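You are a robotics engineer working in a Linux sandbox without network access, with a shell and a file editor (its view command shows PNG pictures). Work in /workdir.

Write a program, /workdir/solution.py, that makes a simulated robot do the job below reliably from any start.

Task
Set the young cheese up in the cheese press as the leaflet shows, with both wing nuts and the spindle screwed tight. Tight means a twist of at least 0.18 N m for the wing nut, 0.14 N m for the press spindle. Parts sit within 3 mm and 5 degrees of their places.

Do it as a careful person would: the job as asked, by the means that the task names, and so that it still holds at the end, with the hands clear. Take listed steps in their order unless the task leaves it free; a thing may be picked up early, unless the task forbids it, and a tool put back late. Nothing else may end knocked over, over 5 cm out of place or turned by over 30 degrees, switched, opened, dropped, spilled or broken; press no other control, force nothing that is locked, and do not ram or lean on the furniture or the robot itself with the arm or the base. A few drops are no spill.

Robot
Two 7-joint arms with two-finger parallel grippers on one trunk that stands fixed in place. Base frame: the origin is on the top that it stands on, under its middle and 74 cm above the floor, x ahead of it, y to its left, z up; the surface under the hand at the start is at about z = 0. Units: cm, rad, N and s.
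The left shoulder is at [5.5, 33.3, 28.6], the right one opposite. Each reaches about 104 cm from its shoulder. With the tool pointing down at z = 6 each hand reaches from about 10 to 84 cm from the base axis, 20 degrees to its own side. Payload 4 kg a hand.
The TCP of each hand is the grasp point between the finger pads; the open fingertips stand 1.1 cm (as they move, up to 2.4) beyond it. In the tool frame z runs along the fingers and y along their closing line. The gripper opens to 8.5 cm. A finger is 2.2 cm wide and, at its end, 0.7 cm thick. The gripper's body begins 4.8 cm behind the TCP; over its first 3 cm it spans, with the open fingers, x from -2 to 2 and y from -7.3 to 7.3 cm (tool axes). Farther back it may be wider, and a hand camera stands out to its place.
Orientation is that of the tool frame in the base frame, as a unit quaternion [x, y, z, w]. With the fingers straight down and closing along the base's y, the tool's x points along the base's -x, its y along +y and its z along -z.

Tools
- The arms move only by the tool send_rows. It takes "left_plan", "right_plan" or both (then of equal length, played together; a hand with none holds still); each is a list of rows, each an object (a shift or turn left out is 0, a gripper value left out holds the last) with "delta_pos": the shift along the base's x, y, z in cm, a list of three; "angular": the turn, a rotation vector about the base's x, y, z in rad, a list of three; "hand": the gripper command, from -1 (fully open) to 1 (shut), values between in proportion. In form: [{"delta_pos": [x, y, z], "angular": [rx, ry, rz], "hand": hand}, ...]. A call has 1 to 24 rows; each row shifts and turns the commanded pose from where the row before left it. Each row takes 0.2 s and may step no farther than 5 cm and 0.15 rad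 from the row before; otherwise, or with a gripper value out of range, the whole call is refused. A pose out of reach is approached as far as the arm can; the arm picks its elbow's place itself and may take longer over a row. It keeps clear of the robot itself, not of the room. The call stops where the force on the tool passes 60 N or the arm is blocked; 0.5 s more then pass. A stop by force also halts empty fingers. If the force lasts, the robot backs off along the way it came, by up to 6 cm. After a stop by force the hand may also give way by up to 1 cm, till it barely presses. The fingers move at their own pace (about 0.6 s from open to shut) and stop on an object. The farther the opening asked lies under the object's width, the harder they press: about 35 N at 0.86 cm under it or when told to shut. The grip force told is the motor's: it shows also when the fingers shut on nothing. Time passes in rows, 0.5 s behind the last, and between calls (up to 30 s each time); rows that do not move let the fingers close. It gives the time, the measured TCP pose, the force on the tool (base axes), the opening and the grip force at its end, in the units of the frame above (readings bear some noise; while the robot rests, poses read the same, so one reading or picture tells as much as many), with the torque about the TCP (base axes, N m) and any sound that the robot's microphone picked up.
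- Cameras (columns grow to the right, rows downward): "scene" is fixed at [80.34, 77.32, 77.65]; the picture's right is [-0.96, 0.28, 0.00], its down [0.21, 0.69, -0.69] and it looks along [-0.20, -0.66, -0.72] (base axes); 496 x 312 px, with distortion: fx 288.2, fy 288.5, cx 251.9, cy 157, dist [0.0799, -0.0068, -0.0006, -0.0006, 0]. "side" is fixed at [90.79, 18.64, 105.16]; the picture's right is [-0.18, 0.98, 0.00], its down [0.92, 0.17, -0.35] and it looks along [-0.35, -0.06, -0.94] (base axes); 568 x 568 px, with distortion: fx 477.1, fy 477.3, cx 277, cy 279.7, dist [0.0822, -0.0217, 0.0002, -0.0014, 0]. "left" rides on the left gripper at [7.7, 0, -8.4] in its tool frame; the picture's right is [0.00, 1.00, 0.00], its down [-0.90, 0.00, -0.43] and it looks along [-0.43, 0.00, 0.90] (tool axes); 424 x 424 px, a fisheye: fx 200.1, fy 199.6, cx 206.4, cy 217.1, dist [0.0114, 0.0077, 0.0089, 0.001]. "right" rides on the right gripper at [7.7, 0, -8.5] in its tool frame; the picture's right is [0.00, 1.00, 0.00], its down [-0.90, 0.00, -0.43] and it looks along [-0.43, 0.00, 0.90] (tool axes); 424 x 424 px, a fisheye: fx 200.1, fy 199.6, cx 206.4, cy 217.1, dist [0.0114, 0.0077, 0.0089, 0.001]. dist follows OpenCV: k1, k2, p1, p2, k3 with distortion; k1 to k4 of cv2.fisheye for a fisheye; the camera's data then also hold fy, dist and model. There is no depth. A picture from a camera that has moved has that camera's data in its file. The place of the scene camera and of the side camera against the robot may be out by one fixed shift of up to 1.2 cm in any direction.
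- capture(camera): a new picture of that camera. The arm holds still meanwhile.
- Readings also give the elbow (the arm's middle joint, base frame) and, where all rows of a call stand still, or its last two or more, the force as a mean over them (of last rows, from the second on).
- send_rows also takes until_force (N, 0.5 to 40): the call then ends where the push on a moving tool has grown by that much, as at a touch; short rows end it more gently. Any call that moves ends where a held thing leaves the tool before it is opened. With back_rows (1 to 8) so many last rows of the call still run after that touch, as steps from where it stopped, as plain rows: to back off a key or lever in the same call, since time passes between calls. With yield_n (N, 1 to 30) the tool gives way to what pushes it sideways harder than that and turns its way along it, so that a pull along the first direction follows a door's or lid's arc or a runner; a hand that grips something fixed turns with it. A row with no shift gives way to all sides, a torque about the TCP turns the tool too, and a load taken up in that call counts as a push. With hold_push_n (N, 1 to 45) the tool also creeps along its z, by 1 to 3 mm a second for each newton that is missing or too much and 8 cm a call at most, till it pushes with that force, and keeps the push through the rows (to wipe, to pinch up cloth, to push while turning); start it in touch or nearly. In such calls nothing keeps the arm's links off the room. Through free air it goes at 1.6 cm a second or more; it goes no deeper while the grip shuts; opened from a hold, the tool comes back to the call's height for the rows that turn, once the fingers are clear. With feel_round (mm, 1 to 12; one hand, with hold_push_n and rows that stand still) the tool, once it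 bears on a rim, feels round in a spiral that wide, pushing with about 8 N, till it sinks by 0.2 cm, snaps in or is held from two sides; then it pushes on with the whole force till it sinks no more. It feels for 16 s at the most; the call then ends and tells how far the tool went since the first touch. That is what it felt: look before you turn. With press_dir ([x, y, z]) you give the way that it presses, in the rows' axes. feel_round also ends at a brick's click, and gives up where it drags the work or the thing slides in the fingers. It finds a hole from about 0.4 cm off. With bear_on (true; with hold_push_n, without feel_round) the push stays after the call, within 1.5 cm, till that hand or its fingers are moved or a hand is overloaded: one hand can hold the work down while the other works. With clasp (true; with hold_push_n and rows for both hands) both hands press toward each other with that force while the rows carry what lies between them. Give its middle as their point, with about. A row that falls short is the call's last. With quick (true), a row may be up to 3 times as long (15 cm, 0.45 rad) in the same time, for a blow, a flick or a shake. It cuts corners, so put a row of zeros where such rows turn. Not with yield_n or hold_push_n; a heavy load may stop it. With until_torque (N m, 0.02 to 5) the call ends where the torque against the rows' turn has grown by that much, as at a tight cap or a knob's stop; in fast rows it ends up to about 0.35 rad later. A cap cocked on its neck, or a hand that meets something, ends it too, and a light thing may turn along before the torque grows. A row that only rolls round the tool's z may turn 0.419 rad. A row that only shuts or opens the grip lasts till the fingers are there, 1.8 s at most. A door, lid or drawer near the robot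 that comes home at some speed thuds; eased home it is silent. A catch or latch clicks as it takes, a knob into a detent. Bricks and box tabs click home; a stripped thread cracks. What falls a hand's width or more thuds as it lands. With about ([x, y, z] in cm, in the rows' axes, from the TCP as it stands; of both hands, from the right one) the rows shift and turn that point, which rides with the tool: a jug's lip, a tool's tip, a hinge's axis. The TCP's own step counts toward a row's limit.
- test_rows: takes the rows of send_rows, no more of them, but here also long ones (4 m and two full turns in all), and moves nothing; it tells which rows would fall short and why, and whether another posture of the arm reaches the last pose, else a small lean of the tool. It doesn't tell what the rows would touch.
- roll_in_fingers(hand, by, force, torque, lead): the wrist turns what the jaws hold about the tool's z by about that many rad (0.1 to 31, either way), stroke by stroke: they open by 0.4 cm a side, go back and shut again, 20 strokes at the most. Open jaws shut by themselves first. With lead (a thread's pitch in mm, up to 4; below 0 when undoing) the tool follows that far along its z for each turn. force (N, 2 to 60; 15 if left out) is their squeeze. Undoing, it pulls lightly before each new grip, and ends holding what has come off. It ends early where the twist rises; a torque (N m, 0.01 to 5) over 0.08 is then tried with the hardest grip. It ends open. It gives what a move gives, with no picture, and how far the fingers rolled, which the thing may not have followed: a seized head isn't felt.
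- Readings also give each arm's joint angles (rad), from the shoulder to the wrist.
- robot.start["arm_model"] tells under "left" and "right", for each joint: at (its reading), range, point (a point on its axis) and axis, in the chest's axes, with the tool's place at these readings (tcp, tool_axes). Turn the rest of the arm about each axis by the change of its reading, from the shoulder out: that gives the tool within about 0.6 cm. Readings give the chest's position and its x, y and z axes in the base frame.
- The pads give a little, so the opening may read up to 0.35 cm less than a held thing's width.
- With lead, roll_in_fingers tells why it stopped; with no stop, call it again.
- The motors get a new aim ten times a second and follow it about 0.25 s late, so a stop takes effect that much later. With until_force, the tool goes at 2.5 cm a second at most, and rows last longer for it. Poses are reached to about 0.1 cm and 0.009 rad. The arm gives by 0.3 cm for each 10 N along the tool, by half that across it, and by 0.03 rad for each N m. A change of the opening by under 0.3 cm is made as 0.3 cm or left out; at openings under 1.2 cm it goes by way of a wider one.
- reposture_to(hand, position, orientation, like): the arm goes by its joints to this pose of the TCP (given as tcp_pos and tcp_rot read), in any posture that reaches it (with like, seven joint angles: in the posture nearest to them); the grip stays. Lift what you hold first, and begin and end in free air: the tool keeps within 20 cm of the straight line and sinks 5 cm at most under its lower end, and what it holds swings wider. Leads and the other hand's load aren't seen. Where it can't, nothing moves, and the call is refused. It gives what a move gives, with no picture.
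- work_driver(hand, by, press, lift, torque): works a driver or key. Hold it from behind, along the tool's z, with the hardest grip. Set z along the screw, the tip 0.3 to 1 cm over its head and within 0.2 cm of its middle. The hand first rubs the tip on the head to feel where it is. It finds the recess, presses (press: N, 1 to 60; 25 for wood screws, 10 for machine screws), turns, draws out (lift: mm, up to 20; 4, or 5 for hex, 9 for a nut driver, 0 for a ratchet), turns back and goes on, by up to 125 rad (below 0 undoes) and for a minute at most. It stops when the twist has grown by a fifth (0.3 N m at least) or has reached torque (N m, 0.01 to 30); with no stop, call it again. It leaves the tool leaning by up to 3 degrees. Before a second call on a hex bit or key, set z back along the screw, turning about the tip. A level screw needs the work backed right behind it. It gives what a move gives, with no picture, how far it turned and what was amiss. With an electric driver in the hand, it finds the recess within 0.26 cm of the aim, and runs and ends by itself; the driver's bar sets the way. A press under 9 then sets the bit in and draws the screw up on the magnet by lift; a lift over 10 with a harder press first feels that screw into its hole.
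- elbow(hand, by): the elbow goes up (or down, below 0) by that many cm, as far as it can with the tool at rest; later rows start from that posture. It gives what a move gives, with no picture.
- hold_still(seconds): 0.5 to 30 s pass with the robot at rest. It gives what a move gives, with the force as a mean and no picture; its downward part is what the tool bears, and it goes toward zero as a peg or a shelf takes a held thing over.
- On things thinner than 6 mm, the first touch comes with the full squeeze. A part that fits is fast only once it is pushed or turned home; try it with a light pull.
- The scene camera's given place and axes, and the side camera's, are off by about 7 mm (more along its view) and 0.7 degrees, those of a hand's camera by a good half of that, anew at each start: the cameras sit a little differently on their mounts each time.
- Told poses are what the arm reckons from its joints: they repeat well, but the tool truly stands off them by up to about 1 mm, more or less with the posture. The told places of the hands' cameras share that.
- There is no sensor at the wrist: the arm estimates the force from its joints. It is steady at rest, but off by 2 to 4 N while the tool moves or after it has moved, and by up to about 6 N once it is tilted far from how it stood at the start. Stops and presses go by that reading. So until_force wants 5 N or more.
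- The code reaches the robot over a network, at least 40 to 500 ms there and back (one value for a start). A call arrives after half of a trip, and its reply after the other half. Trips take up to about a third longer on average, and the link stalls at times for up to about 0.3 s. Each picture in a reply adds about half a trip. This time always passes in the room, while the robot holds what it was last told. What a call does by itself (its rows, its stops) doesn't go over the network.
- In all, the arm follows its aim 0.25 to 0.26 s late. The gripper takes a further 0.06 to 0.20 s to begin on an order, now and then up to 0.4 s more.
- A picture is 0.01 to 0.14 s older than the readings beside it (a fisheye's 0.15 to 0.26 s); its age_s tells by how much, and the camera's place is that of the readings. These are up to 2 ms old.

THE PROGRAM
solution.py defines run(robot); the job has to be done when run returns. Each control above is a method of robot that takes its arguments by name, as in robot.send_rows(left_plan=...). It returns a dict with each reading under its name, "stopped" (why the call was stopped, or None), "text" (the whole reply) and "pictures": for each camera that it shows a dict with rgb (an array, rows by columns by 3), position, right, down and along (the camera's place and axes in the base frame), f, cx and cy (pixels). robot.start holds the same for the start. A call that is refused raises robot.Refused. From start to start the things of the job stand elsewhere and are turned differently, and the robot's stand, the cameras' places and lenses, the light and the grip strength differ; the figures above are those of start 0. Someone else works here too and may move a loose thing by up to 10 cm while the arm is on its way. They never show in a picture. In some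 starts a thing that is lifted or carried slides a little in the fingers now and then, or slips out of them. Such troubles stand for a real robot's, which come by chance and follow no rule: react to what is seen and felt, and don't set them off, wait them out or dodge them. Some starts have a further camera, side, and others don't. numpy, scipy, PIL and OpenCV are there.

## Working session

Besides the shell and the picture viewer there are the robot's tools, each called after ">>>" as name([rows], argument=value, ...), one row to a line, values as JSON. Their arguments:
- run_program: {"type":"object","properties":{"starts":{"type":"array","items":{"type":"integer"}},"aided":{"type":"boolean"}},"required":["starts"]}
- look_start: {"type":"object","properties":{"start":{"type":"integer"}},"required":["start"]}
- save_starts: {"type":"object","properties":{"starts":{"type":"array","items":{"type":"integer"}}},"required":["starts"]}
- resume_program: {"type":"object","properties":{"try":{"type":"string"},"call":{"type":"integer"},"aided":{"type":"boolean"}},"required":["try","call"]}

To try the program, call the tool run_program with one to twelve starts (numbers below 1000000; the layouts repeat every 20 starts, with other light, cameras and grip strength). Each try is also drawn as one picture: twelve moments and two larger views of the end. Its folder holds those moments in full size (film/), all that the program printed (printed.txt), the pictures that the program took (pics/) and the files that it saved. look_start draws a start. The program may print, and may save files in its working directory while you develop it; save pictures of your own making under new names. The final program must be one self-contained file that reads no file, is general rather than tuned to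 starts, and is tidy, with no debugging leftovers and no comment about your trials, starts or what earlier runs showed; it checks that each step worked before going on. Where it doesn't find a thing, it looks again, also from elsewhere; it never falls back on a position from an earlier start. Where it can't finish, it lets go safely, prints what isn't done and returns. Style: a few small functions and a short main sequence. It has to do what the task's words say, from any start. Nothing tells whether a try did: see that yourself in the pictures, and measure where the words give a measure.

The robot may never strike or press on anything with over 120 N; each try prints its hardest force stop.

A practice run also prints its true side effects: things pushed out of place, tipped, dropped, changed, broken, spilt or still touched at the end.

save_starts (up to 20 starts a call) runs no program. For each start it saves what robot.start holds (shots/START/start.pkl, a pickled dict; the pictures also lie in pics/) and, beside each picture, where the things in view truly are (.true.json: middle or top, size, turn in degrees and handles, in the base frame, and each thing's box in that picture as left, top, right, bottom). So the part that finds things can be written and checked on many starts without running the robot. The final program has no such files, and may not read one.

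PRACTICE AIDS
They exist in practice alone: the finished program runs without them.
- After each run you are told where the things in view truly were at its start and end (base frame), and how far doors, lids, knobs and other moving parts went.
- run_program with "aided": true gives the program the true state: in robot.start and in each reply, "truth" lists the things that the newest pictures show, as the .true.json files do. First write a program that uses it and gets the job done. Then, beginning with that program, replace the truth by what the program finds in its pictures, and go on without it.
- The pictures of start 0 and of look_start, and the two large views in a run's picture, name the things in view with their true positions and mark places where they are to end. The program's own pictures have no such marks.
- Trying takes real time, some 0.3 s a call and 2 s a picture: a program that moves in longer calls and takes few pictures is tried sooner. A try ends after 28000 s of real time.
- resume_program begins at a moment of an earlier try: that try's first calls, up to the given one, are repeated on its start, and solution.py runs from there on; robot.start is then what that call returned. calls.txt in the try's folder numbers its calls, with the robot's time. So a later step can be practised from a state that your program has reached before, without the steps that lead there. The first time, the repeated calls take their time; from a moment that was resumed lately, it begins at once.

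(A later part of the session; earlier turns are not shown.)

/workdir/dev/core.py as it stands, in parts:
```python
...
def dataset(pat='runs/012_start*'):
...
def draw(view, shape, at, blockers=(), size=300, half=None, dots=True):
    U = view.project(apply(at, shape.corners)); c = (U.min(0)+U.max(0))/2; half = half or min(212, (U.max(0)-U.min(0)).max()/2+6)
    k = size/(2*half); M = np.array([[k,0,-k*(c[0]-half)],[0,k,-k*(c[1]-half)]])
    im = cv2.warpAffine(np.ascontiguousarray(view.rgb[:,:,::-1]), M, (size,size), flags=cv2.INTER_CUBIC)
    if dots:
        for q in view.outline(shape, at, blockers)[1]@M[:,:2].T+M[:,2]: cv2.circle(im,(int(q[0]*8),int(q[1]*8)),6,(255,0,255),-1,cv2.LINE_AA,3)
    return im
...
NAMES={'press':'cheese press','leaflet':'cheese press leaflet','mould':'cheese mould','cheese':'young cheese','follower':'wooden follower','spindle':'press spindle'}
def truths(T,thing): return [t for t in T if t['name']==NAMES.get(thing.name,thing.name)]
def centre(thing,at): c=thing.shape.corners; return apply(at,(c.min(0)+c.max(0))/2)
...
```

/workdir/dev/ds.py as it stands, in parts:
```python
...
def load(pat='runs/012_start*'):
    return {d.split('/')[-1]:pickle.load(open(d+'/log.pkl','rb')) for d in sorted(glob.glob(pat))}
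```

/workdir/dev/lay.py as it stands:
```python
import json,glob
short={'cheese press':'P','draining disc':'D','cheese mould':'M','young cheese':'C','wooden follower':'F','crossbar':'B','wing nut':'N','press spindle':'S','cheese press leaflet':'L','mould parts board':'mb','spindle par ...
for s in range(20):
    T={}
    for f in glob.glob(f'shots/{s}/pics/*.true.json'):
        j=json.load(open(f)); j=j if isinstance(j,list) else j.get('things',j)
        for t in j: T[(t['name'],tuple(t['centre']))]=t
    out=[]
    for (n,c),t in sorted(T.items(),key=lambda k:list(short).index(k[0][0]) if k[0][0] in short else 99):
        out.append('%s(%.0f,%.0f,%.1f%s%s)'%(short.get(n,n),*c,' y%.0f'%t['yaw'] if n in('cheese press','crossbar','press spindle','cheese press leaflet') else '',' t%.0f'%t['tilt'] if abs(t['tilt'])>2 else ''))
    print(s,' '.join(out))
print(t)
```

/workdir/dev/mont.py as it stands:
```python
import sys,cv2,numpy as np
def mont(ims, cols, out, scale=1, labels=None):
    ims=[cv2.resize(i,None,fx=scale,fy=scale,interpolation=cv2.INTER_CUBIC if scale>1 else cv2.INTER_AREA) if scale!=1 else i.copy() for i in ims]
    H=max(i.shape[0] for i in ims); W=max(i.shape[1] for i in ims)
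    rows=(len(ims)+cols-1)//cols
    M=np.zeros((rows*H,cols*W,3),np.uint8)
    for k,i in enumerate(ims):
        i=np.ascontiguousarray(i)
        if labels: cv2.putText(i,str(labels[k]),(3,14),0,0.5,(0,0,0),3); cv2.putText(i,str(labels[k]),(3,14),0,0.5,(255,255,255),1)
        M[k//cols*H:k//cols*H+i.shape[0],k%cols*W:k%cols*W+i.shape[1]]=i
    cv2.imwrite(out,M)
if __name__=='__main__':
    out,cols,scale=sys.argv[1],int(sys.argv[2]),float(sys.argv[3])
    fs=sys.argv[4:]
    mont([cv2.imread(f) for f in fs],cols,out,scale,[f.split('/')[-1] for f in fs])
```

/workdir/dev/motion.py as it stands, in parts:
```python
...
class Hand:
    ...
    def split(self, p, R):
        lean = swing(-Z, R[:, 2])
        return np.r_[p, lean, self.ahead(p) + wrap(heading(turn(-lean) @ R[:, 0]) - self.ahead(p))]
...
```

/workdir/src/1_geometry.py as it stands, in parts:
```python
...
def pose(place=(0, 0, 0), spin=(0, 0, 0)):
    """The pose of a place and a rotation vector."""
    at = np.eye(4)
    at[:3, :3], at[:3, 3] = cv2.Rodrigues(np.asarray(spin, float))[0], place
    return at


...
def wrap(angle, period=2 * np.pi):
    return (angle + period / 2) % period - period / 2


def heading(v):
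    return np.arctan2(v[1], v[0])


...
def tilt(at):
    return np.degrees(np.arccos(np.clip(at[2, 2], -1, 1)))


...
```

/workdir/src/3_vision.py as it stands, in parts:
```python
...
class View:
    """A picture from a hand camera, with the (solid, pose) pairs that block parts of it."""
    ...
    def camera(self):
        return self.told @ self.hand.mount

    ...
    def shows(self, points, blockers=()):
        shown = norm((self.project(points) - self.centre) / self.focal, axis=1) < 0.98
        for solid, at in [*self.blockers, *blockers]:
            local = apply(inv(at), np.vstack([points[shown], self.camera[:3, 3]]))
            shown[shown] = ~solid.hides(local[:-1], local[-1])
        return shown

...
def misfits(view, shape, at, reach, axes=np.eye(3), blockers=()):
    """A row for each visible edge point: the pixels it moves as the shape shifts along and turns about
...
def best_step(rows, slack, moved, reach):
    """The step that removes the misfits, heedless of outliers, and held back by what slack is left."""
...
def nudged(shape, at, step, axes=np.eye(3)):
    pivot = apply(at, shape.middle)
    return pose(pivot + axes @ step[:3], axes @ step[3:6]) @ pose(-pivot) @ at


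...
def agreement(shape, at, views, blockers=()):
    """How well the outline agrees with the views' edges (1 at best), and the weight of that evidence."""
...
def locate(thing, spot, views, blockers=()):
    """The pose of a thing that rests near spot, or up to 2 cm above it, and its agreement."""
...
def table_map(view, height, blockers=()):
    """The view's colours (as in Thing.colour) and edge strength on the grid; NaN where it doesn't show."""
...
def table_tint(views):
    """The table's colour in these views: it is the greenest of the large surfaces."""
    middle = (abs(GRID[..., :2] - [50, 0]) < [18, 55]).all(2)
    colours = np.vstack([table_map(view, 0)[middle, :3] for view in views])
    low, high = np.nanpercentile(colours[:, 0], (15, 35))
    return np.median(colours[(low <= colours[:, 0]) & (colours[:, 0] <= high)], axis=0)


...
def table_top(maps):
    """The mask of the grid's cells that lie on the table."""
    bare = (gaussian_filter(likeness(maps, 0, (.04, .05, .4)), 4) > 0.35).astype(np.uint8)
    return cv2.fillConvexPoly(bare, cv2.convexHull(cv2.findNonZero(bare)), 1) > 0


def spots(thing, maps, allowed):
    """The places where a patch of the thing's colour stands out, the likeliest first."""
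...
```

View /workdir/start0/pics/000_side.png

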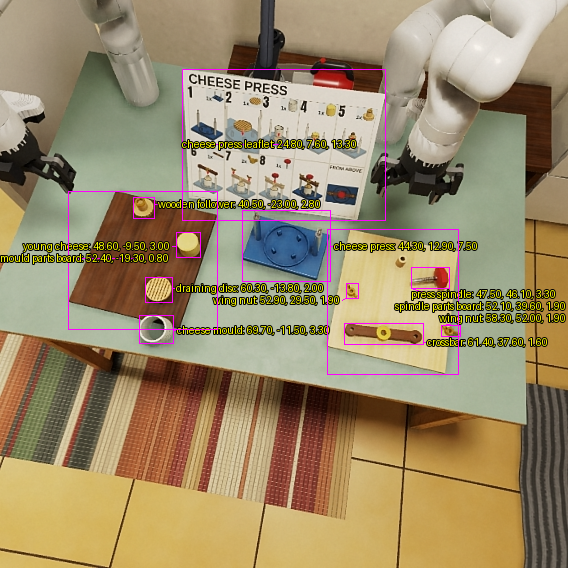

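```bash
cd /workdir && python3 dev/lay.py | cut -c1-330 && cat > dev/h1.py <<'EOF'
from core import *
import sys
D=dataset(sys.argv[1] if len(sys.argv)>1 else 'runs/012_start*')
SL=[1,1,0,0,0,.1,.5,.5,.5,.01,.01,.01]
def calib(h,L,at):
    moved=np.zeros(12)
    for l in L: l['bare']=View(h,l['pic'])
    for k,reach in enumerate((5,4,3,2,3,2,1.5,1,1)):
        a=np.vstack([misfits(l['view'],PRESS.shape,at,reach) for l in L]); b=np.vstack([misfits(l['bare'],OPEN_PADS,l['tool'],reach) for l in L])*np.r_[np.zeros(6),np.ones(7),k>3]
        step=best_step(np.vstack([a,b]),SL,moved,reach); moved+=step; at=nudged(PRESS.shape,at,step); h.mount=h.mount@pose(step[6:9],step[9:])
    return at
out={}
for s,d in D.items():
    V=[l['view'] for l in d['log'] if l['tag']=='survey']
    for h in d['hands'].values(): h.tint=table_tint([v for v in V if v.hand is h])
    m=np.array([table_map(v,2) for v in V]); top=table_top(m)
    t0=time.time(); at,fit=locate(PRESS,spots(PRESS,m,top)[0],V); t=truths(d['truth'],PRESS)[0]
    line='%d press fit %.2f %s %.1f (%.1fs)'%(s,fit,at[:2,3]-t['centre'][:2],np.degrees(wrap(heading(at[:,0])-np.radians(t['yaw']),np.pi)),time.time()-t0)
    for side,h in d['hands'].items():
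        L=[l for l in d['log'] if l['side']==side and l['tag']=='cal']
        a=calib(h,L,at); line+=' | %s %.2f %.2f'%(a[:2,3]-t['centre'][:2],np.degrees(wrap(heading(a[:,0])-np.radians(t['yaw']),np.pi)),agreement(PRESS.shape,a,[l['view'] for l in L])[0])
    VV=V+[l['view'] for l in d['log'] if l['tag']=='cal'][0:8:2]
    m0=np.array([table_map(v,13) for v in VV]); t0=time.time(); sp=spots(LEAFLET,m0,top|True)[0]*[1,1,0]; Lf,fit=locate(LEAFLET,sp,VV);t=truths(d['truth'],LEAFLET)[0]
    print(line,'leaflet %.2f'%fit,Lf[:2,3]-t['centre'][:2],'%.1f (%.1fs)'%(np.degrees(wrap(heading(Lf[:,0])-np.radians(t['yaw']-90))),time.time()-t0))
    out[s]=({k:(h.mount,h.tint) for k,h in d['hands'].items()},a,Lf)
pickle.dump(out,open('tmp/cal.pkl','wb'))
EOF
python3 dev/h1.py
```

```text
0 P(44,13,7.5 y-97) D(60,-14,2.0) M(70,-12,3.3 t11) C(49,-10,3.0) F(40,-23,2.8) B(61,38,1.6 y-86) N(53,30,1.9) N(58,52,1.9) S(48,46,3.3 y-72 t90) L(25,8,13.3 y92) mb(52,-19,0.8) sb(52,40,1.9)
1 P(44,12,7.5 y16) D(55,-9,2.0) M(59,-17,3.6) C(43,-19,3.0) F(50,-27,2.8) B(60,43,1.6 y70) N(44,28,1.9) N(50,52,1.1) S(44,46,3.3 y14 t90) L(20,3,13.3 y89) mb(48,-16,0.8) sb(49,38,1.9)
2 P(44,-2,7.5 y82) D(60,-28,2.0) M(65,-46,3.6) C(46,-32,3.0) F(55,-39,2.8) B(64,32,1.6 y-126) N(46,15,1.9) N(49,40,0.8 t128) S(47,32,3.3 y52 t90) L(25,-6,13.3 y90) mb(52,-34,0.8) sb(54,24,1.9)
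3 P(50,-4,7.5 y-46) D(62,-30,2.0) M(66,-44,3.6) C(48,-20,2.6 t12) F(42,-42,2.8) B(65,33,1.6 y-109) N(51,17,1.9) N(52,26,1.9) S(46,24,4.7 y93) L(27,-10,13.3 y89) mb(54,-36,0.8) sb(54,25,1.9)
4 P(39,-3,7.5 y92) D(56,-27,2.0) M(60,-35,3.6) C(51,-19,2.8 t20) F(36,-20,2.8) B(50,34,1.6 y-179) N(48,13,0.8 t128) N(52,44,0.8 t128) S(40,28,4.7 y90) L(20,1,13.3 y91) mb(48,-33,0.8) sb(49,28,1.9)
5 P(44,1,7.5 y167) D(56,-18,2.0) M(62,-37,3.3 t12) C(46,-15,3.0) F(56,-26,2.8) B(56,47,1.6 y101) N(49,18,1.1) N(50,43,1.9) S(41,38,3.3 y167 t90) L(20,-1,13.3 y93) mb(49,-24,0.8) sb(49,34,1.9)
6 P(44,-7,7.5 y77) D(61,-28,2.0) M(67,-40,3.6) C(59,-37,3.0) F(52,-41,2.8) B(65,24,1.6 y89) N(51,13,1.9) N(52,37,1.9) S(54,31,3.3 y40 t90) L(25,-6,13.3 y90) mb(55,-36,0.8) sb(55,24,1.9)
7 P(46,2,7.5 y146) D(56,-24,2.0) M(33,-36,3.3 t12) C(46,-15,2.5 t10) F(34,-17,2.6 t19) B(48,41,1.6 y175) N(51,16,1.9) N(59,35,1.9) S(48,36,3.3 y86 t90) L(20,6,13.3 y90) mb(49,-30,0.8) sb(52,29,1.9)
8 P(50,-3,7.5 y108) D(60,-25,2.0) M(67,-38,3.6) C(53,-20,3.0) F(50,-34,2.8) B(52,40,1.6 y-170) N(53,13,1.1) N(54,28,1.9) S(46,31,3.3 y156 t90) L(27,7,13.3 y89) mb(53,-31,0.8) sb(54,29,1.9)
9 P(52,-1,7.5 y-7) D(60,-18,2.0) M(39,-22,3.6) C(53,-20,3.0) F(59,-31,2.8) B(64,38,1.6 y-94) N(58,24,1.9) N(54,45,1.9) S(47,43,3.3 y154 t90) L(25,4,13.3 y90) mb(53,-26,0.8) sb(53,34,1.9)
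10 P(50,-3,7.5 y15) D(61,-26,2.0) M(49,-35,3.6) C(44,-24,3.0) F(43,-42,2.8) B(62,30,1.6 y-69) N(53,10,1.1) N(53,43,1.3 t48) S(47,39,3.3 y87 t90) L(25,8,13.3 y85) mb(53,-31,0.8) sb(54,28,1.9)
11 P(46,4,7.5 y86) D(56,-20,2.0) M(44,-40,3.4 t13) C(41,-11,2.7 t18) F(38,-28,2.8) B(58,41,1.6 y65) N(54,18,1.1) N(46,44,1.9) S(37,50,3.9 y113 t180) L(20,4,13.3 y93) mb(49,-26,0.8) sb(48,34,1.9)
12 P(49,-2,7.5 y-8) D(60,-22,2.0) M(41,-22,3.6) C(44,-15,2.8 t20) F(39,-34,2.8) B(63,28,1.6 y91) N(58,20,1.9) N(56,38,1.9) S(49,35,3.3 y107 t90) L(25,0,13.3 y89) mb(53,-28,0.8) sb(54,27,1.9)
13 P(48,1,7.5 y-30) D(59,-26,2.0) M(65,-36,3.6) C(44,-32,3.0) F(54,-36,2.8) B(63,32,1.6 y86) N(51,18,1.9) N(49,42,1.1) S(48,34,3.3 y-68 t90) L(25,-1,13.3 y90) mb(52,-32,0.8) sb(53,28,1.9)
14 P(52,-2,7.5 y178) D(62,-24,2.0) M(37,-36,3.3 t11) C(44,-24,3.0) F(48,-40,2.8) B(65,33,1.6 y124) N(48,10,1.1) N(52,31,1.9) S(50,40,3.3 y51 t90) L(25,12,13.3 y85) mb(54,-30,0.8) sb(54,28,1.9)
15 P(44,-6,7.5 y83) D(56,-27,2.0) M(55,-42,3.6) C(47,-34,3.0) F(40,-42,2.8) B(59,27,1.6 y-84) N(45,8,1.1) N(50,34,1.9) S(52,22,3.3 y69 t90) L(20,-7,13.3 y91) mb(48,-32,0.8) sb(49,24,1.9)
16 P(48,-3,7.5 y86) D(61,-24,2.0) M(38,-32,3.3 t11) C(52,-23,3.0) F(56,-42,2.8) B(65,30,1.6 y92) N(56,18,1.9) N(50,39,1.9) S(59,33,3.3 y-68 t90) L(25,2,13.3 y83) mb(54,-30,0.8) sb(55,30,1.9)
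17 P(49,-4,7.5 y-62) D(62,-24,2.0) M(67,-45,3.3 t11) C(51,-22,3.0) F(40,-38,2.8) B(62,41,1.6 y76) N(49,11,1.1) N(46,44,0.8 t128) S(45,35,3.3 y-92 t90) L(25,-2,13.3 y83) mb(54,-30,0.8) sb(54,28,1.9)
18 P(52,-0,7.5 y168) D(59,-22,2.0) M(55,-35,3.6) C(49,-24,3.0) F(52,-43,2.5 t15) B(63,32,1.6 y-109) N(54,13,1.1) N(48,41,1.9) S(52,30,3.3 y94 t90) L(25,-1,13.3 y90) mb(53,-29,0.8) sb(54,28,1.9)
19 P(45,-4,7.5 y-1) D(56,-30,2.0) M(35,-21,3.3 t10) C(46,-26,3.0) F(51,-45,2.8) B(60,36,1.6 y-105) N(43,19,1.9) N(41,35,1.9) S(46,28,3.3 y89 t90) L(20,-7,13.3 y92) mb(49,-36,0.8) sb(50,25,1.9)
{'name': 'spindle parts board', 'centre': [50.0, 25.3, 1.9], 'size': [26.0, 29.6, 3.8], 'yaw': 92.0, 'tilt': 0, 'foot_top_z': [0.0, 3.8], 'box': [193, 120, 331, 262]}
20 press fit 0.69 [0.13 0.23] 0.3 (0.6s) | [ 0.14 -0.  ] 0.49 0.75 | [0.04 0.06] 0.56 0.75 leaflet 0.48 [-0.32  9.78] -0.2 (0.5s)
21 press fit 0.63 [0.28 0.11] 0.1 (0.6s) | [ 0.08 -0.04] -0.35 0.73 | [ 0.08 -0.02] -0.33 0.73 leaflet 0.77 [-0.24  0.08] -0.0 (0.5s)
22 press fit 0.52 [-0.51  0.5 ] -0.1 (0.6s) | [ 0.11 -0.1 ] 0.41 0.74 | [ 0.03 -0.05] 0.42 0.76 leaflet 0.48 [-0.1  9.1] 0.1 (0.5s)
23 press fit 0.71 [-0.    0.82] 0.1 (0.6s) | [ 0.01 -0.09] 0.49 0.75 | [ 0.03 -0.08] 0.42 0.75 leaflet 0.61 [-0.24 -1.91] -0.3 (0.5s)
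24 press fit 0.69 [-0.1  -0.23] -0.3 (0.7s) | [-0.06 -0.02] -0.29 0.74 | [-0.02 -0.03] -0.48 0.75 leaflet 0.61 [-0.3 -1.4] 0.3 (0.5s)
25 press fit 0.60 [ 0.56 -0.15] -0.1 (0.6s) | [0.11 0.08] -0.12 0.76 | [-0.03  0.05] -0.13 0.76 leaflet 0.67 [-0.25  0.93] -0.1 (0.5s)
27 press fit 0.65 [-0.17 -0.09] 0.3 (0.6s) | [-0.09 -0.02] 0.44 0.74 | [-0.12 -0.02] 0.38 0.73 leaflet 0.43 [-1.24  0.88] -3.6 (0.6s)
30 press fit 0.76 [ 0.11 -0.04] -0.4 (0.8s) | [ 0.04 -0.1 ] 0.20 0.74 | [ 0.04 -0.07] 0.07 0.72 leaflet 0.75 [-0.2   0.29] -0.2 (0.6s)
31 press fit 0.59 [0.24 0.01] -1.1 (0.8s) | [0.15 0.12] -0.23 0.73 | [-0.    0.05] -0.33 0.74 leaflet 0.56 [-0.27  2.39] -0.2 (0.6s)
37 press fit 0.58 [0.51 0.51] 0.1 (0.7s) | [-0.13  0.01] -0.58 0.75 | [0.05 0.01] -0.52 0.76 leaflet 0.43 [ 1.03 10.66] -0.2 (0.6s)
```

```bash
cd /workdir && cat dev/e11.py && cat > dev/h2.py <<'EOF'
from core import *
import sys
D=dataset(sys.argv[1] if len(sys.argv)>1 else 'runs/012_start*'); C=pickle.load(open('tmp/cal.pkl','rb')); rng=np.random.default_rng(0)
print({l['tag'] for l in D[list(D)[0]]['log']})
res={}
for s,d in D.items():
    H,P,Lf=C[s]
    for k,h in d['hands'].items(): h.mount,h.tint=H[k]
    L=[l for l in d['log'] if l['tag'] not in('survey','cal')]; line=[]
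    for k in range(0,len(L),2):
        V=[l['view'] for l in L[k:k+2]]; name=L[k]['tag']
        th=[t for t in PARTS if NAMES.get(t.name,t.name) in name][0]
        mid=L[k]['tool'][:3,3]; t=min(truths(L[k]['truth'] if truths(L[k]['truth'],th) else d['truth'],th),key=lambda t:norm(t['centre'][:2]-mid[:2]))
        spot=np.r_[t['centre'][:2]+rng.uniform(-1.5,1.5,2),0]; t0=time.time()
        at,fit=locate(th,spot,V,[(PRESS.shape,P)]); e=centre(th,at)-t['centre']; res[s,k]=(th.name,at,fit,t)
        line.append('%s %.2f e%.2f t%.0f/%.0f%s'%(th.name[:4],fit,norm(e),tilt(at),t['tilt'],' !!' if norm(e)>.3 or abs(tilt(at)-t['tilt'])>6 else ''))
    print(s,' | '.join(line),flush=True)
pickle.dump(res,open('tmp/loc.pkl','wb'))
EOF
time python3 dev/h2.py
```

```text
def run(robot):
    A, B = Hand(robot, 'left'), Hand(robot, 'right')
    r = robot.hold_still(seconds=0.5); A.note(r); B.note(r)
    def tr(*names):
        T = robot.capture(camera='side')['truth']
        return [t for t in T if t['name'] in names]
    def say(h, tag=''):
        k = h.reply; print('yaw %.2f'%heading(h.R[:,0]), k[h.side+'_force'], k[h.side+'_wrist_torque'][2], h.width, tag, [l for l in k['text'].split('\n') if 'sound' in l or 'hear' in l or 'crack' in l] or '')
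    t = [t for t in tr('wing nut') if t['centre'][1] > 15][0]; n = np.array(t['centre']); R = down(np.radians(t['yaw'])-0.4)
    A.move([n[0],n[1],16.6], R); A.send([{'hand':1},{}]); say(A)
    for k in range(22):
        A.send([{'angular':[0,0,-0.02]}]*2+[{},{}]); say(A, [t['yaw'] for t in tr('wing nut','cheese press')] if k%2 else '')
    A.send([{'hand':0},{},{}]); say(A)
    A.move(A.p+Z*8)
{'wooden follower', 'crossbar', 'press spindle', 'survey', 'cheese mould', 'young cheese', 'draining disc', 'cal', 'wing nut'}
20 cros 0.70 e0.12 t3/0 | spin 0.62 e0.09 t88/90 | wing 0.54 e0.20 t3/0 | wing 0.58 e0.07 t1/0 | drai 0.97 e0.07 t1/0 | moul 0.96 e0.07 t10/11 | chee 0.92 e0.18 t1/0 | foll 0.86 e0.11 t1/0
21 cros 0.72 e0.07 t2/0 | spin 0.51 e0.12 t89/90 | wing 0.55 e0.14 t3/0 | wing 0.54 e0.10 t0/0 | drai 0.96 e0.14 t2/0 | moul 0.82 e0.25 t4/0 | chee 0.91 e0.17 t1/0 | foll 0.83 e0.10 t1/0
22 cros 0.67 e0.06 t3/0 | spin 0.54 e0.09 t88/90 | wing 0.58 e0.16 t2/0 | wing 0.67 e0.13 t129/128 | drai 0.94 e0.13 t2/0 | moul 0.93 e0.15 t0/0 | chee 0.88 e0.10 t1/0 | foll 0.83 e0.06 t0/0
23 cros 0.70 e0.04 t2/0 | spin 0.60 e0.15 t2/0 | wing 0.57 e0.20 t1/0 | wing 0.54 e0.08 t3/0 | drai 0.94 e0.16 t2/0 | moul 0.92 e0.17 t1/0 | chee 0.90 e0.13 t12/12 | foll 0.84 e0.15 t0/0
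24 cros 0.66 e0.06 t0/0 | spin 0.63 e0.12 t1/0 | wing 0.67 e0.15 t131/128 | wing 0.72 e0.18 t129/128 | drai 0.94 e0.09 t2/0 | moul 0.77 e0.76 t2/0 !! | chee 0.90 e0.11 t21/20 | foll 0.84 e0.20 t5/0
25 cros 0.67 e0.05 t0/0 | spin 0.58 e0.24 t90/90 | wing 0.57 e0.30 t4/0 | wing 0.55 e0.06 t0/0 | drai 0.95 e0.05 t3/0 | moul 0.87 e0.24 t15/12 | chee 0.94 e0.38 t1/0 !! | foll 0.86 e0.08 t0/0
27 cros 0.61 e0.09 t0/0 | spin 0.46 e0.27 t85/90 | wing 0.53 e0.20 t2/0 | wing 0.57 e0.07 t1/0 | drai 0.97 e0.07 t5/0 | moul 0.87 e0.10 t1/0 | chee 0.90 e0.20 t9/10 | foll 0.82 e0.06 t19/19
30 cros 0.69 e0.03 t2/0 | spin 0.41 e0.52 t86/90 !! | wing 0.59 e0.15 t2/0 | wing 0.66 e0.10 t49/48 | drai 0.95 e0.09 t2/0 | moul 0.96 e0.15 t0/0 | chee 0.91 e0.18 t0/0 | foll 0.84 e0.02 t0/0
31 cros 0.70 e0.19 t2/0 | spin 0.60 e0.26 t179/180 | wing 0.56 e0.21 t3/0 | wing 0.58 e0.19 t2/0 | drai 0.95 e0.08 t3/0 | moul 0.93 e0.06 t13/13 | chee 0.87 e0.09 t18/18 | foll 0.83 e0.04 t1/0
37 cros 0.71 e0.11 t2/0 | spin 0.59 e0.24 t90/90 | wing 0.57 e0.03 t3/0 | wing 0.64 e0.15 t128/128 | drai 0.96 e0.09 t3/0 | moul 0.93 e0.10 t10/11 | chee 0.95 e0.29 t1/0 | foll 0.83 e0.09 t0/0
real	0m48.874s
user	1m33.188s
sys	0m0.914s
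```

```bash
cd /workdir && cat > dev/h3.py <<'EOF'
from core import *
import sys
D=dataset(); C=pickle.load(open('tmp/cal.pkl','rb')); res=pickle.load(open('tmp/loc.pkl','rb')); ims=[]
for s,name in ((24,'mould'),(25,'cheese'),(30,'spindle'),(25,'wing nut'),(37,'cheese'),(27,'spindle')):
    d=D[s];H,P,Lf=C[s]
    for k,h in d['hands'].items(): h.mount,h.tint=H[k]
    L=[l for l in d['log'] if l['tag'] not in('survey','cal')]
    k=[k for (ss,k),r in res.items() if ss==s and r[0]==name][0]; _,at,fit,t=res[s,k]; th=[t for t in PARTS if t.name==name][0]
    print(s,name,centre(th,at)-t['centre'],[l['view'].camera[:3,3]-t['centre'] for l in L[k:k+2]])
    ims+=[draw(l['view'],th.shape,at) for l in L[k:k+2]]
mont(ims,4,'tmp/a.png')
EOF
python3 dev/h3.py
```

```text
24 mould [-0.21 -0.   -0.73] [array([ 0.93,  0.25, 15.78]), array([ 8.98, -0.01, 15.7 ])]
25 cheese [0.11 0.09 0.36] [array([ 1.05,  0.38, 24.04]), array([ 8.42,  3.69, 24.18])]
30 spindle [0.2  0.3  0.37] [array([ 0.9 , -0.09, 16.12]), array([ 8.93,  0.96, 16.2 ])]
25 wing nut [ 0.13  0.14 -0.23] [array([ 0.33, -0.  , 25.51]), array([ 7.97, -2.59, 25.48])]
37 cheese [0.09 0.02 0.27] [array([ 0.22, -0.08, 22.99]), array([ 7.98,  1.76, 23.12])]
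27 spindle [ 0.04  0.22 -0.15] [array([ 1.11,  0.39, 16.39]), array([ 8.97,  0.9 , 16.46])]
```

View /workdir/tmp/a.png

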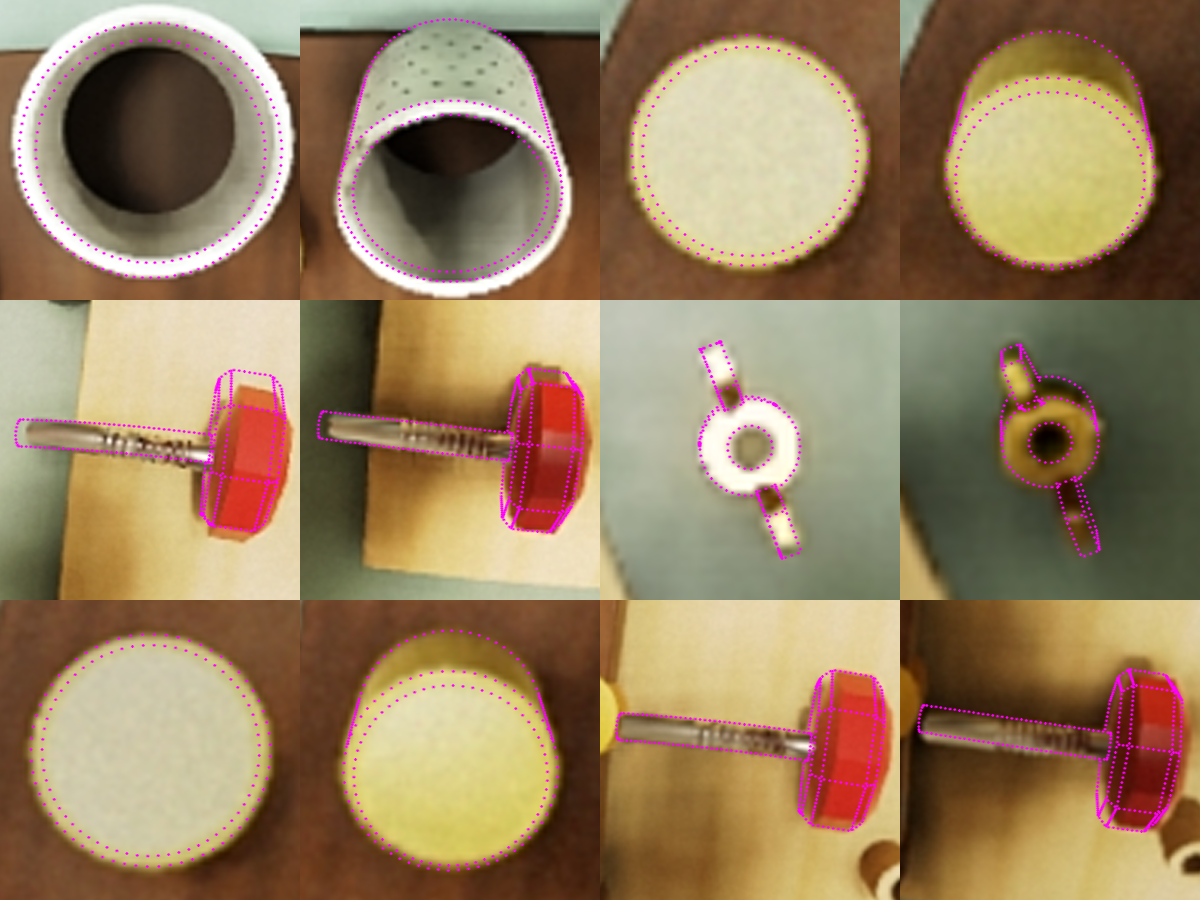

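```bash
cd /workdir
cat > dev/h4.py <<'EOF'
from core import *
import sys
from multiprocessing import Pool
cv2.setNumThreads(1)
C=pickle.load(open('tmp/cal.pkl','rb'))
def job(s):
    d=dataset('runs/012_start%d'%s)[s]; H,P,Lf=C[s]; out=[]
    for k,h in d['hands'].items(): h.mount,h.tint=H[k]
    V=[l['view'] for l in d['log'] if l['tag']=='survey']+[l['view'] for l in d['log'] if l['tag']=='cal'][0:8:2]
    bl=[(PRESS.shape,P),(LEAFLET.shape,Lf)]
    m=np.array([table_map(v,2,bl[1:]) for v in V]); top=table_top(m)
    for th in PARTS[:6]+PARTS[7:]:
        for r,sp in enumerate(spots(th,m,top)[:7]):
            near=sorted([v for v in V if v.shows(sp[None]+Z*2)[0]],key=lambda v:norm(v.camera[:3,3]-sp))[:4]
            at,fit=locate(th,sp,near,bl); c=centre(th,at); t=min(d['truth'],key=lambda t:norm(c-t['centre'])+100*('board' in t['name']))
            e=norm(c-t['centre']); out.append((s,th.name,r,fit,agreement(th.shape,at,near,bl)[1],t['name'] if e<3 else '-',e,tilt(at),t['tilt'],at))
    return out
if __name__=='__main__':
    with Pool(2) as p: R=sum(p.map(job,list(C)),[])
    pickle.dump(R,open('tmp/h4.pkl','wb'))
    for th in PARTS[:6]+PARTS[7:]:
        n=NAMES.get(th.name,th.name); g=[r for r in R if r[1]==th.name and r[5]==n and r[6]<1.2]; b=[r for r in R if r[1]==th.name and not(r[5]==n and r[6]<1.2)]
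        print(th.name,len(g),'good',' '.join('%.2f'%r[3] for r in sorted(g,key=lambda r:r[3])),'maxerr %.2f'%max(r[6] for r in g))
        print('    bad',' '.join('%.2f(%s %.1f)'%(r[3],r[5].split()[-1],r[6]) for r in sorted(b,key=lambda r:-r[3])[:10]))
EOF
export OMP_NUM_THREADS=1 OPENBLAS_NUM_THREADS=1; time python3 dev/h4.py
```

```text
draining disc 10 good 0.89 0.90 0.90 0.93 0.94 0.94 0.94 0.95 0.95 0.96 maxerr 0.15
    bad 0.78(cheese 0.6) 0.78(cheese 0.1) 0.77(cheese 0.4) 0.76(cheese 0.2) 0.74(follower 1.6) 0.73(follower 1.4) 0.71(cheese 0.3) 0.68(mould 2.5) 0.68(cheese 0.1) 0.68(follower 1.5)
mould 9 good 0.69 0.72 0.76 0.79 0.79 0.81 0.83 0.86 0.92 maxerr 0.46
    bad 0.86(- 22.0) 0.79(- 20.6) 0.63(- 37.7) 0.61(- 7.3) 0.59(- 25.1) 0.58(- 22.1) 0.58(- 33.5) 0.53(- 15.8) 0.51(- 29.6) 0.49(- 30.8)
cheese 10 good 0.85 0.87 0.91 0.91 0.93 0.94 0.95 0.95 0.95 0.96 maxerr 0.31
    bad 0.69(- 31.1) 0.68(mould 0.7) 0.66(follower 2.0) 0.66(mould 0.8) 0.64(follower 0.3) 0.63(mould 2.1) 0.63(mould 1.0) 0.59(mould 0.8) 0.55(- 4.3) 0.55(follower 0.9)
follower 10 good 0.71 0.74 0.75 0.77 0.78 0.79 0.79 0.82 0.84 0.84 maxerr 0.41
    bad 0.85(cheese 0.1) 0.85(cheese 0.2) 0.83(cheese 0.1) 0.83(cheese 0.2) 0.80(cheese 0.2) 0.77(cheese 0.1) 0.74(cheese 0.2) 0.72(cheese 0.3) 0.71(cheese 0.2) 0.62(- 3.3)
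crossbar 10 good 0.64 0.65 0.67 0.68 0.69 0.70 0.72 0.72 0.73 0.73 maxerr 0.26
    bad 0.44(- 6.9) 0.40(- 6.9) 0.40(- 6.9) 0.39(crossbar 2.6) 0.38(- 6.8) 0.38(- 5.9) 0.37(crossbar 1.8) 0.36(- 4.2) 0.33(- 4.0) 0.33(nut 1.6)
wing nut 19 good 0.33 0.46 0.46 0.47 0.47 0.48 0.48 0.49 0.50 0.51 0.51 0.51 0.53 0.53 0.55 0.56 0.57 0.57 0.57 maxerr 0.49
    bad 0.55(follower 1.7) 0.52(nut 1.7) 0.50(follower 1.6) 0.50(follower 1.7) 0.50(follower 1.7) 0.47(follower 1.7) 0.46(follower 1.6) 0.46(follower 1.7) 0.45(crossbar 0.6) 0.42(follower 1.7)
spindle 10 good 0.48 0.51 0.51 0.53 0.59 0.61 0.62 0.64 0.65 0.67 maxerr 1.14
    bad 0.51(- 4.2) 0.48(- 16.0) 0.45(follower 1.9) 0.44(cheese 0.8) 0.43(cheese 2.2) 0.36(follower 2.5) 0.35(- 16.8) 0.35(- 4.0) 0.34(follower 2.4) 0.33(cheese 2.8)
real	3m47.706s
user	6m16.705s
sys	0m0.874s
```

```bash
cd /workdir && cat > dev/h5.py <<'EOF'
from core import *
R=pickle.load(open('tmp/h4.pkl','rb'))
for r in R:
    n=NAMES.get(r[1],r[1]); ok=r[5]==n and r[6]<1.2
    if r[1]=='mould' and r[3]>.55 and not ok or r[1]=='wing nut' and (r[3]>.3 and not ok and r[5] in('-','wing nut') or ok and (r[3]<.47 or abs(r[7]-r[8])>8)) or r[1]=='spindle' and (not ok and r[3]>.4 or ok and r[6]>.5): print(r[0],r[1],r[2],'%.2f %.1f'%r[3:5],r[5],'%.1f tilt %.0f/%.0f'%r[6:9],r[9][:3,3])
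print([ (r[0],r[2]) for r in R if r[1]=='mould' and r[5]=='cheese mould' and r[6]<1.2]); print([ (r[0],r[2],round(r[4],1)) for r in R if r[1]=='wing nut' and r[5]=='wing nut' and r[6]<1.2])
d=dataset('runs/012_start3[07]')
for s in d: print(s,[(t['name'],t['centre']) for t in d[s]['truth']])
EOF
python3 dev/h5.py
```

```text
20 mould 0 0.58 13.8 - 33.5 tilt 88/0 [  8.87 -28.99   3.06]
20 wing nut 3 0.52 3.2 wing nut 1.7 tilt 18/0 [58.21 51.59  2.38]
20 wing nut 6 0.36 0.7 - 6.6 tilt 140/90 [43.73 40.15  3.52]
21 mould 4 0.58 4.6 - 22.1 tilt 91/0 [15.34 24.96  4.62]
21 mould 6 0.59 9.9 - 25.1 tilt 88/0 [ 18.32 -23.85   4.63]
21 wing nut 2 0.47 6.8 wing nut 0.1 tilt 2/0 [49.93 52.34  0.01]
21 wing nut 6 0.39 0.7 - 7.1 tilt 117/0 [61.98 50.53  3.3 ]
21 spindle 0 0.51 20.9 press spindle 1.1 tilt 83/90 [47.49 47.44  1.76]
22 wing nut 4 0.31 -2.8 - 8.2 tilt 167/90 [45.61 23.5   3.7 ]
22 spindle 0 0.48 20.2 press spindle 0.6 tilt 83/90 [49.66 34.42  2.28]
23 mould 5 0.61 18.1 - 7.3 tilt 68/0 [ 68.04 -48.14   3.48]
23 wing nut 4 0.31 -3.2 - 3.6 tilt 75/0 [46.92 24.34  0.81]
23 spindle 6 0.45 12.4 wooden follower 1.9 tilt 169/0 [ 43.25 -42.5    8.22]
24 wing nut 2 0.31 -2.8 - 4.5 tilt 115/0 [37.31 29.5   1.31]
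24 wing nut 6 0.32 -1.0 - 19.4 tilt 110/128 [42.17 59.84 -0.07]
24 spindle 5 0.48 5.4 - 16.0 tilt 74/128 [55.62 59.84  3.41]
25 mould 6 0.86 8.5 - 22.0 tilt 91/0 [ 14.78 -22.26   2.81]
25 wing nut 2 0.33 -1.0 - 3.2 tilt 91/90 [43.93 35.57  2.02]
25 wing nut 3 0.46 4.5 wing nut 0.2 tilt 6/0 [50.11 43.27  0.72]
25 wing nut 6 0.34 -0.3 - 7.1 tilt 173/0 [53.69 54.2   2.46]
27 wing nut 1 0.48 8.2 wing nut 0.1 tilt 14/0 [58.88 35.19  0.91]
27 wing nut 2 0.31 -2.9 - 4.0 tilt 115/90 [45.54 31.38  2.39]
27 wing nut 3 0.46 9.0 wing nut 0.2 tilt 6/0 [50.44 16.39  0.7 ]
27 wing nut 6 0.37 0.7 - 8.1 tilt 116/0 [39.96 39.89  2.97]
30 wing nut 1 0.33 -1.3 wing nut 0.5 tilt 118/48 [53.65 41.99  1.39]
30 wing nut 6 0.33 -1.1 - 7.2 tilt 121/0 [66.47 23.94  2.12]
30 spindle 1 0.44 15.4 young cheese 0.8 tilt 5/0 [ 44.64 -22.81  -1.13]
31 mould 5 0.79 8.8 - 20.6 tilt 95/0 [14.   -9.6   3.15]
31 wing nut 6 0.31 -0.8 - 7.6 tilt 117/0 [62.12 48.47  2.54]
31 spindle 5 0.43 12.0 young cheese 2.2 tilt 52/18 [ 36.16 -13.52   0.1 ]
37 mould 3 0.63 2.0 - 37.7 tilt 8/90 [ 7.93 31.77  1.54]
37 spindle 5 0.51 28.5 - 4.2 tilt 171/0 [ 51.69 -21.48  10.99]
[(20, 1), (22, 1), (23, 4), (24, 4), (25, 1), (27, 1), (30, 0), (31, 1), (37, 2)]
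[(20, 0, np.float64(13.2)), (21, 0, np.float64(11.7)), (21, 2, np.float64(6.8)), (22, 0, np.float64(12.3)), (22, 3, np.float64(8.5)), (23, 0, np.float64(13.0)), (23, 3, np.float64(12.8)), (24, 1, np.float64(16.8)), (24, 3, np.float64(7.2)), (25, 1, np.float64(18.1)), (25, 3, np.float64(4.5)), (27, 1, np.float64(8.2)), (27, 3, np.float64(9.0)), (30, 1, np.float64(-1.3)), (30, 5, np.float64(9.9)), (31, 0, np.float64(10.9)), (31, 4, np.float64(18.3)), (37, 1, np.float64(7.6)), (37, 2, np.float64(13.4))]
30 [('cheese press', [50.5, -3.1, 7.5]), ('draining disc', [60.8, -25.8, 2.0]), ('cheese mould', [49.2, -34.6, 3.6]), ('young cheese', [44.3, -23.9, 3.0]), ('wooden follower', [42.8, -42.4, 2.8]), ('crossbar', [62.5, 30.5, 1.6]), ('press spindle', [47.2, 38.6, 3.3]), ('wing nut', [53.3, 10.4, 1.1]), ('wing nut', [53.2, 42.7, 1.3]), ('spindle parts board', [54.0, 28.5, 1.9]), ('cheese press leaflet', [25.1, 8.2, 13.3]), ('mould parts board', [52.9, -31.4, 0.8])]
37 [('cheese press', [48.9, -3.5, 7.5]), ('draining disc', [61.5, -24.5, 2.0]), ('cheese mould', [67.4, -44.6, 3.3]), ('young cheese', [50.9, -22.0, 3.0]), ('wooden follower', [40.5, -38.4, 2.8]), ('crossbar', [62.3, 41.1, 1.6]), ('press spindle', [45.2, 35.2, 3.3]), ('wing nut', [49.3, 10.6, 1.1]), ('wing nut', [46.3, 44.1, 0.8]), ('mould parts board', [54.0, -30.5, 0.8]), ('cheese press leaflet', [24.8, -1.5, 13.3]), ('spindle parts board', [54.0, 28.5, 1.9])]
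```

```bash
cd /workdir && cat > dev/h6.py <<'EOF'
from core import *
D=dataset(); C=pickle.load(open('tmp/cal.pkl','rb')); res=pickle.load(open('tmp/loc.pkl','rb')); G=[]
for (s,k),r in res.items():
    if r[0]!='spindle': continue
    d=D[s];H,P,Lf=C[s]
    for kk,h in d['hands'].items(): h.mount,h.tint=H[kk]
    L=[l for l in d['log'] if l['tag'] not in('survey','cal')]; G.append([s,[l['view'] for l in L[k:k+2]],r[1]])
    print(s,[[ (t['centre'],t['tilt']) for t in truths(l['truth'],SPINDLE)] for l in L[k:k+2]])
mont([draw(v,SPINDLE.shape,g[2],dots=False,half=62) for g in G[:8] for v in g[1][1:]],4,'tmp/a.png')
EOF
python3 dev/h6.py; python3 -c "
import pickle;d=pickle.load(open('shots/3/start.pkl','rb'));print(list(d),list(d['pictures']),list(d['pictures']['left']))"
```

```text
20 [[([47.5, 46.1, 3.3], 90)], [([47.5, 46.1, 3.3], 90)]]
21 [[([44.1, 46.4, 3.3], 90)], [([44.1, 46.4, 3.3], 90)]]
22 [[([47.2, 31.7, 3.3], 90)], [([47.2, 31.7, 3.3], 90)]]
23 [[([45.9, 24.3, 4.7], 0)], [([45.9, 24.3, 4.7], 0)]]
24 [[([40.5, 28.5, 4.7], 0)], [([40.5, 28.5, 4.7], 0)]]
25 [[([41.3, 38.4, 3.3], 90)], [([41.3, 38.4, 3.3], 90)]]
27 [[([47.8, 35.5, 3.3], 90)], [([47.8, 35.5, 3.3], 90)]]
30 [[([47.2, 38.6, 3.3], 90)], [([47.2, 38.6, 3.3], 90)]]
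31 [[([36.6, 50.1, 3.9], 180)], [([36.6, 50.1, 3.9], 180)]]
37 [[([45.2, 35.2, 3.3], 90)], [([45.2, 35.2, 3.3], 90)]]
['stopped', 'text', 't', 'left_tcp_pos', 'left_tcp_rot', 'left_force', 'left_wrist_torque', 'left_grip_width', 'left_finger_force', 'left_joint angles', 'left_elbow', 'right_tcp_pos', 'right_tcp_rot', 'right_force', 'right_wrist_torque', 'right_grip_width', 'right_finger_force', 'right_joint angles', 'right_elbow', 'chest position', 'chest axes', 'pictures', 'arm_model'] ['scene', 'right', 'left', 'side'] ['position', 'right', 'down', 'along', 'f', 'cx', 'cy', 'fy', 'dist', 'model', 'age_s', 'rgb']
```

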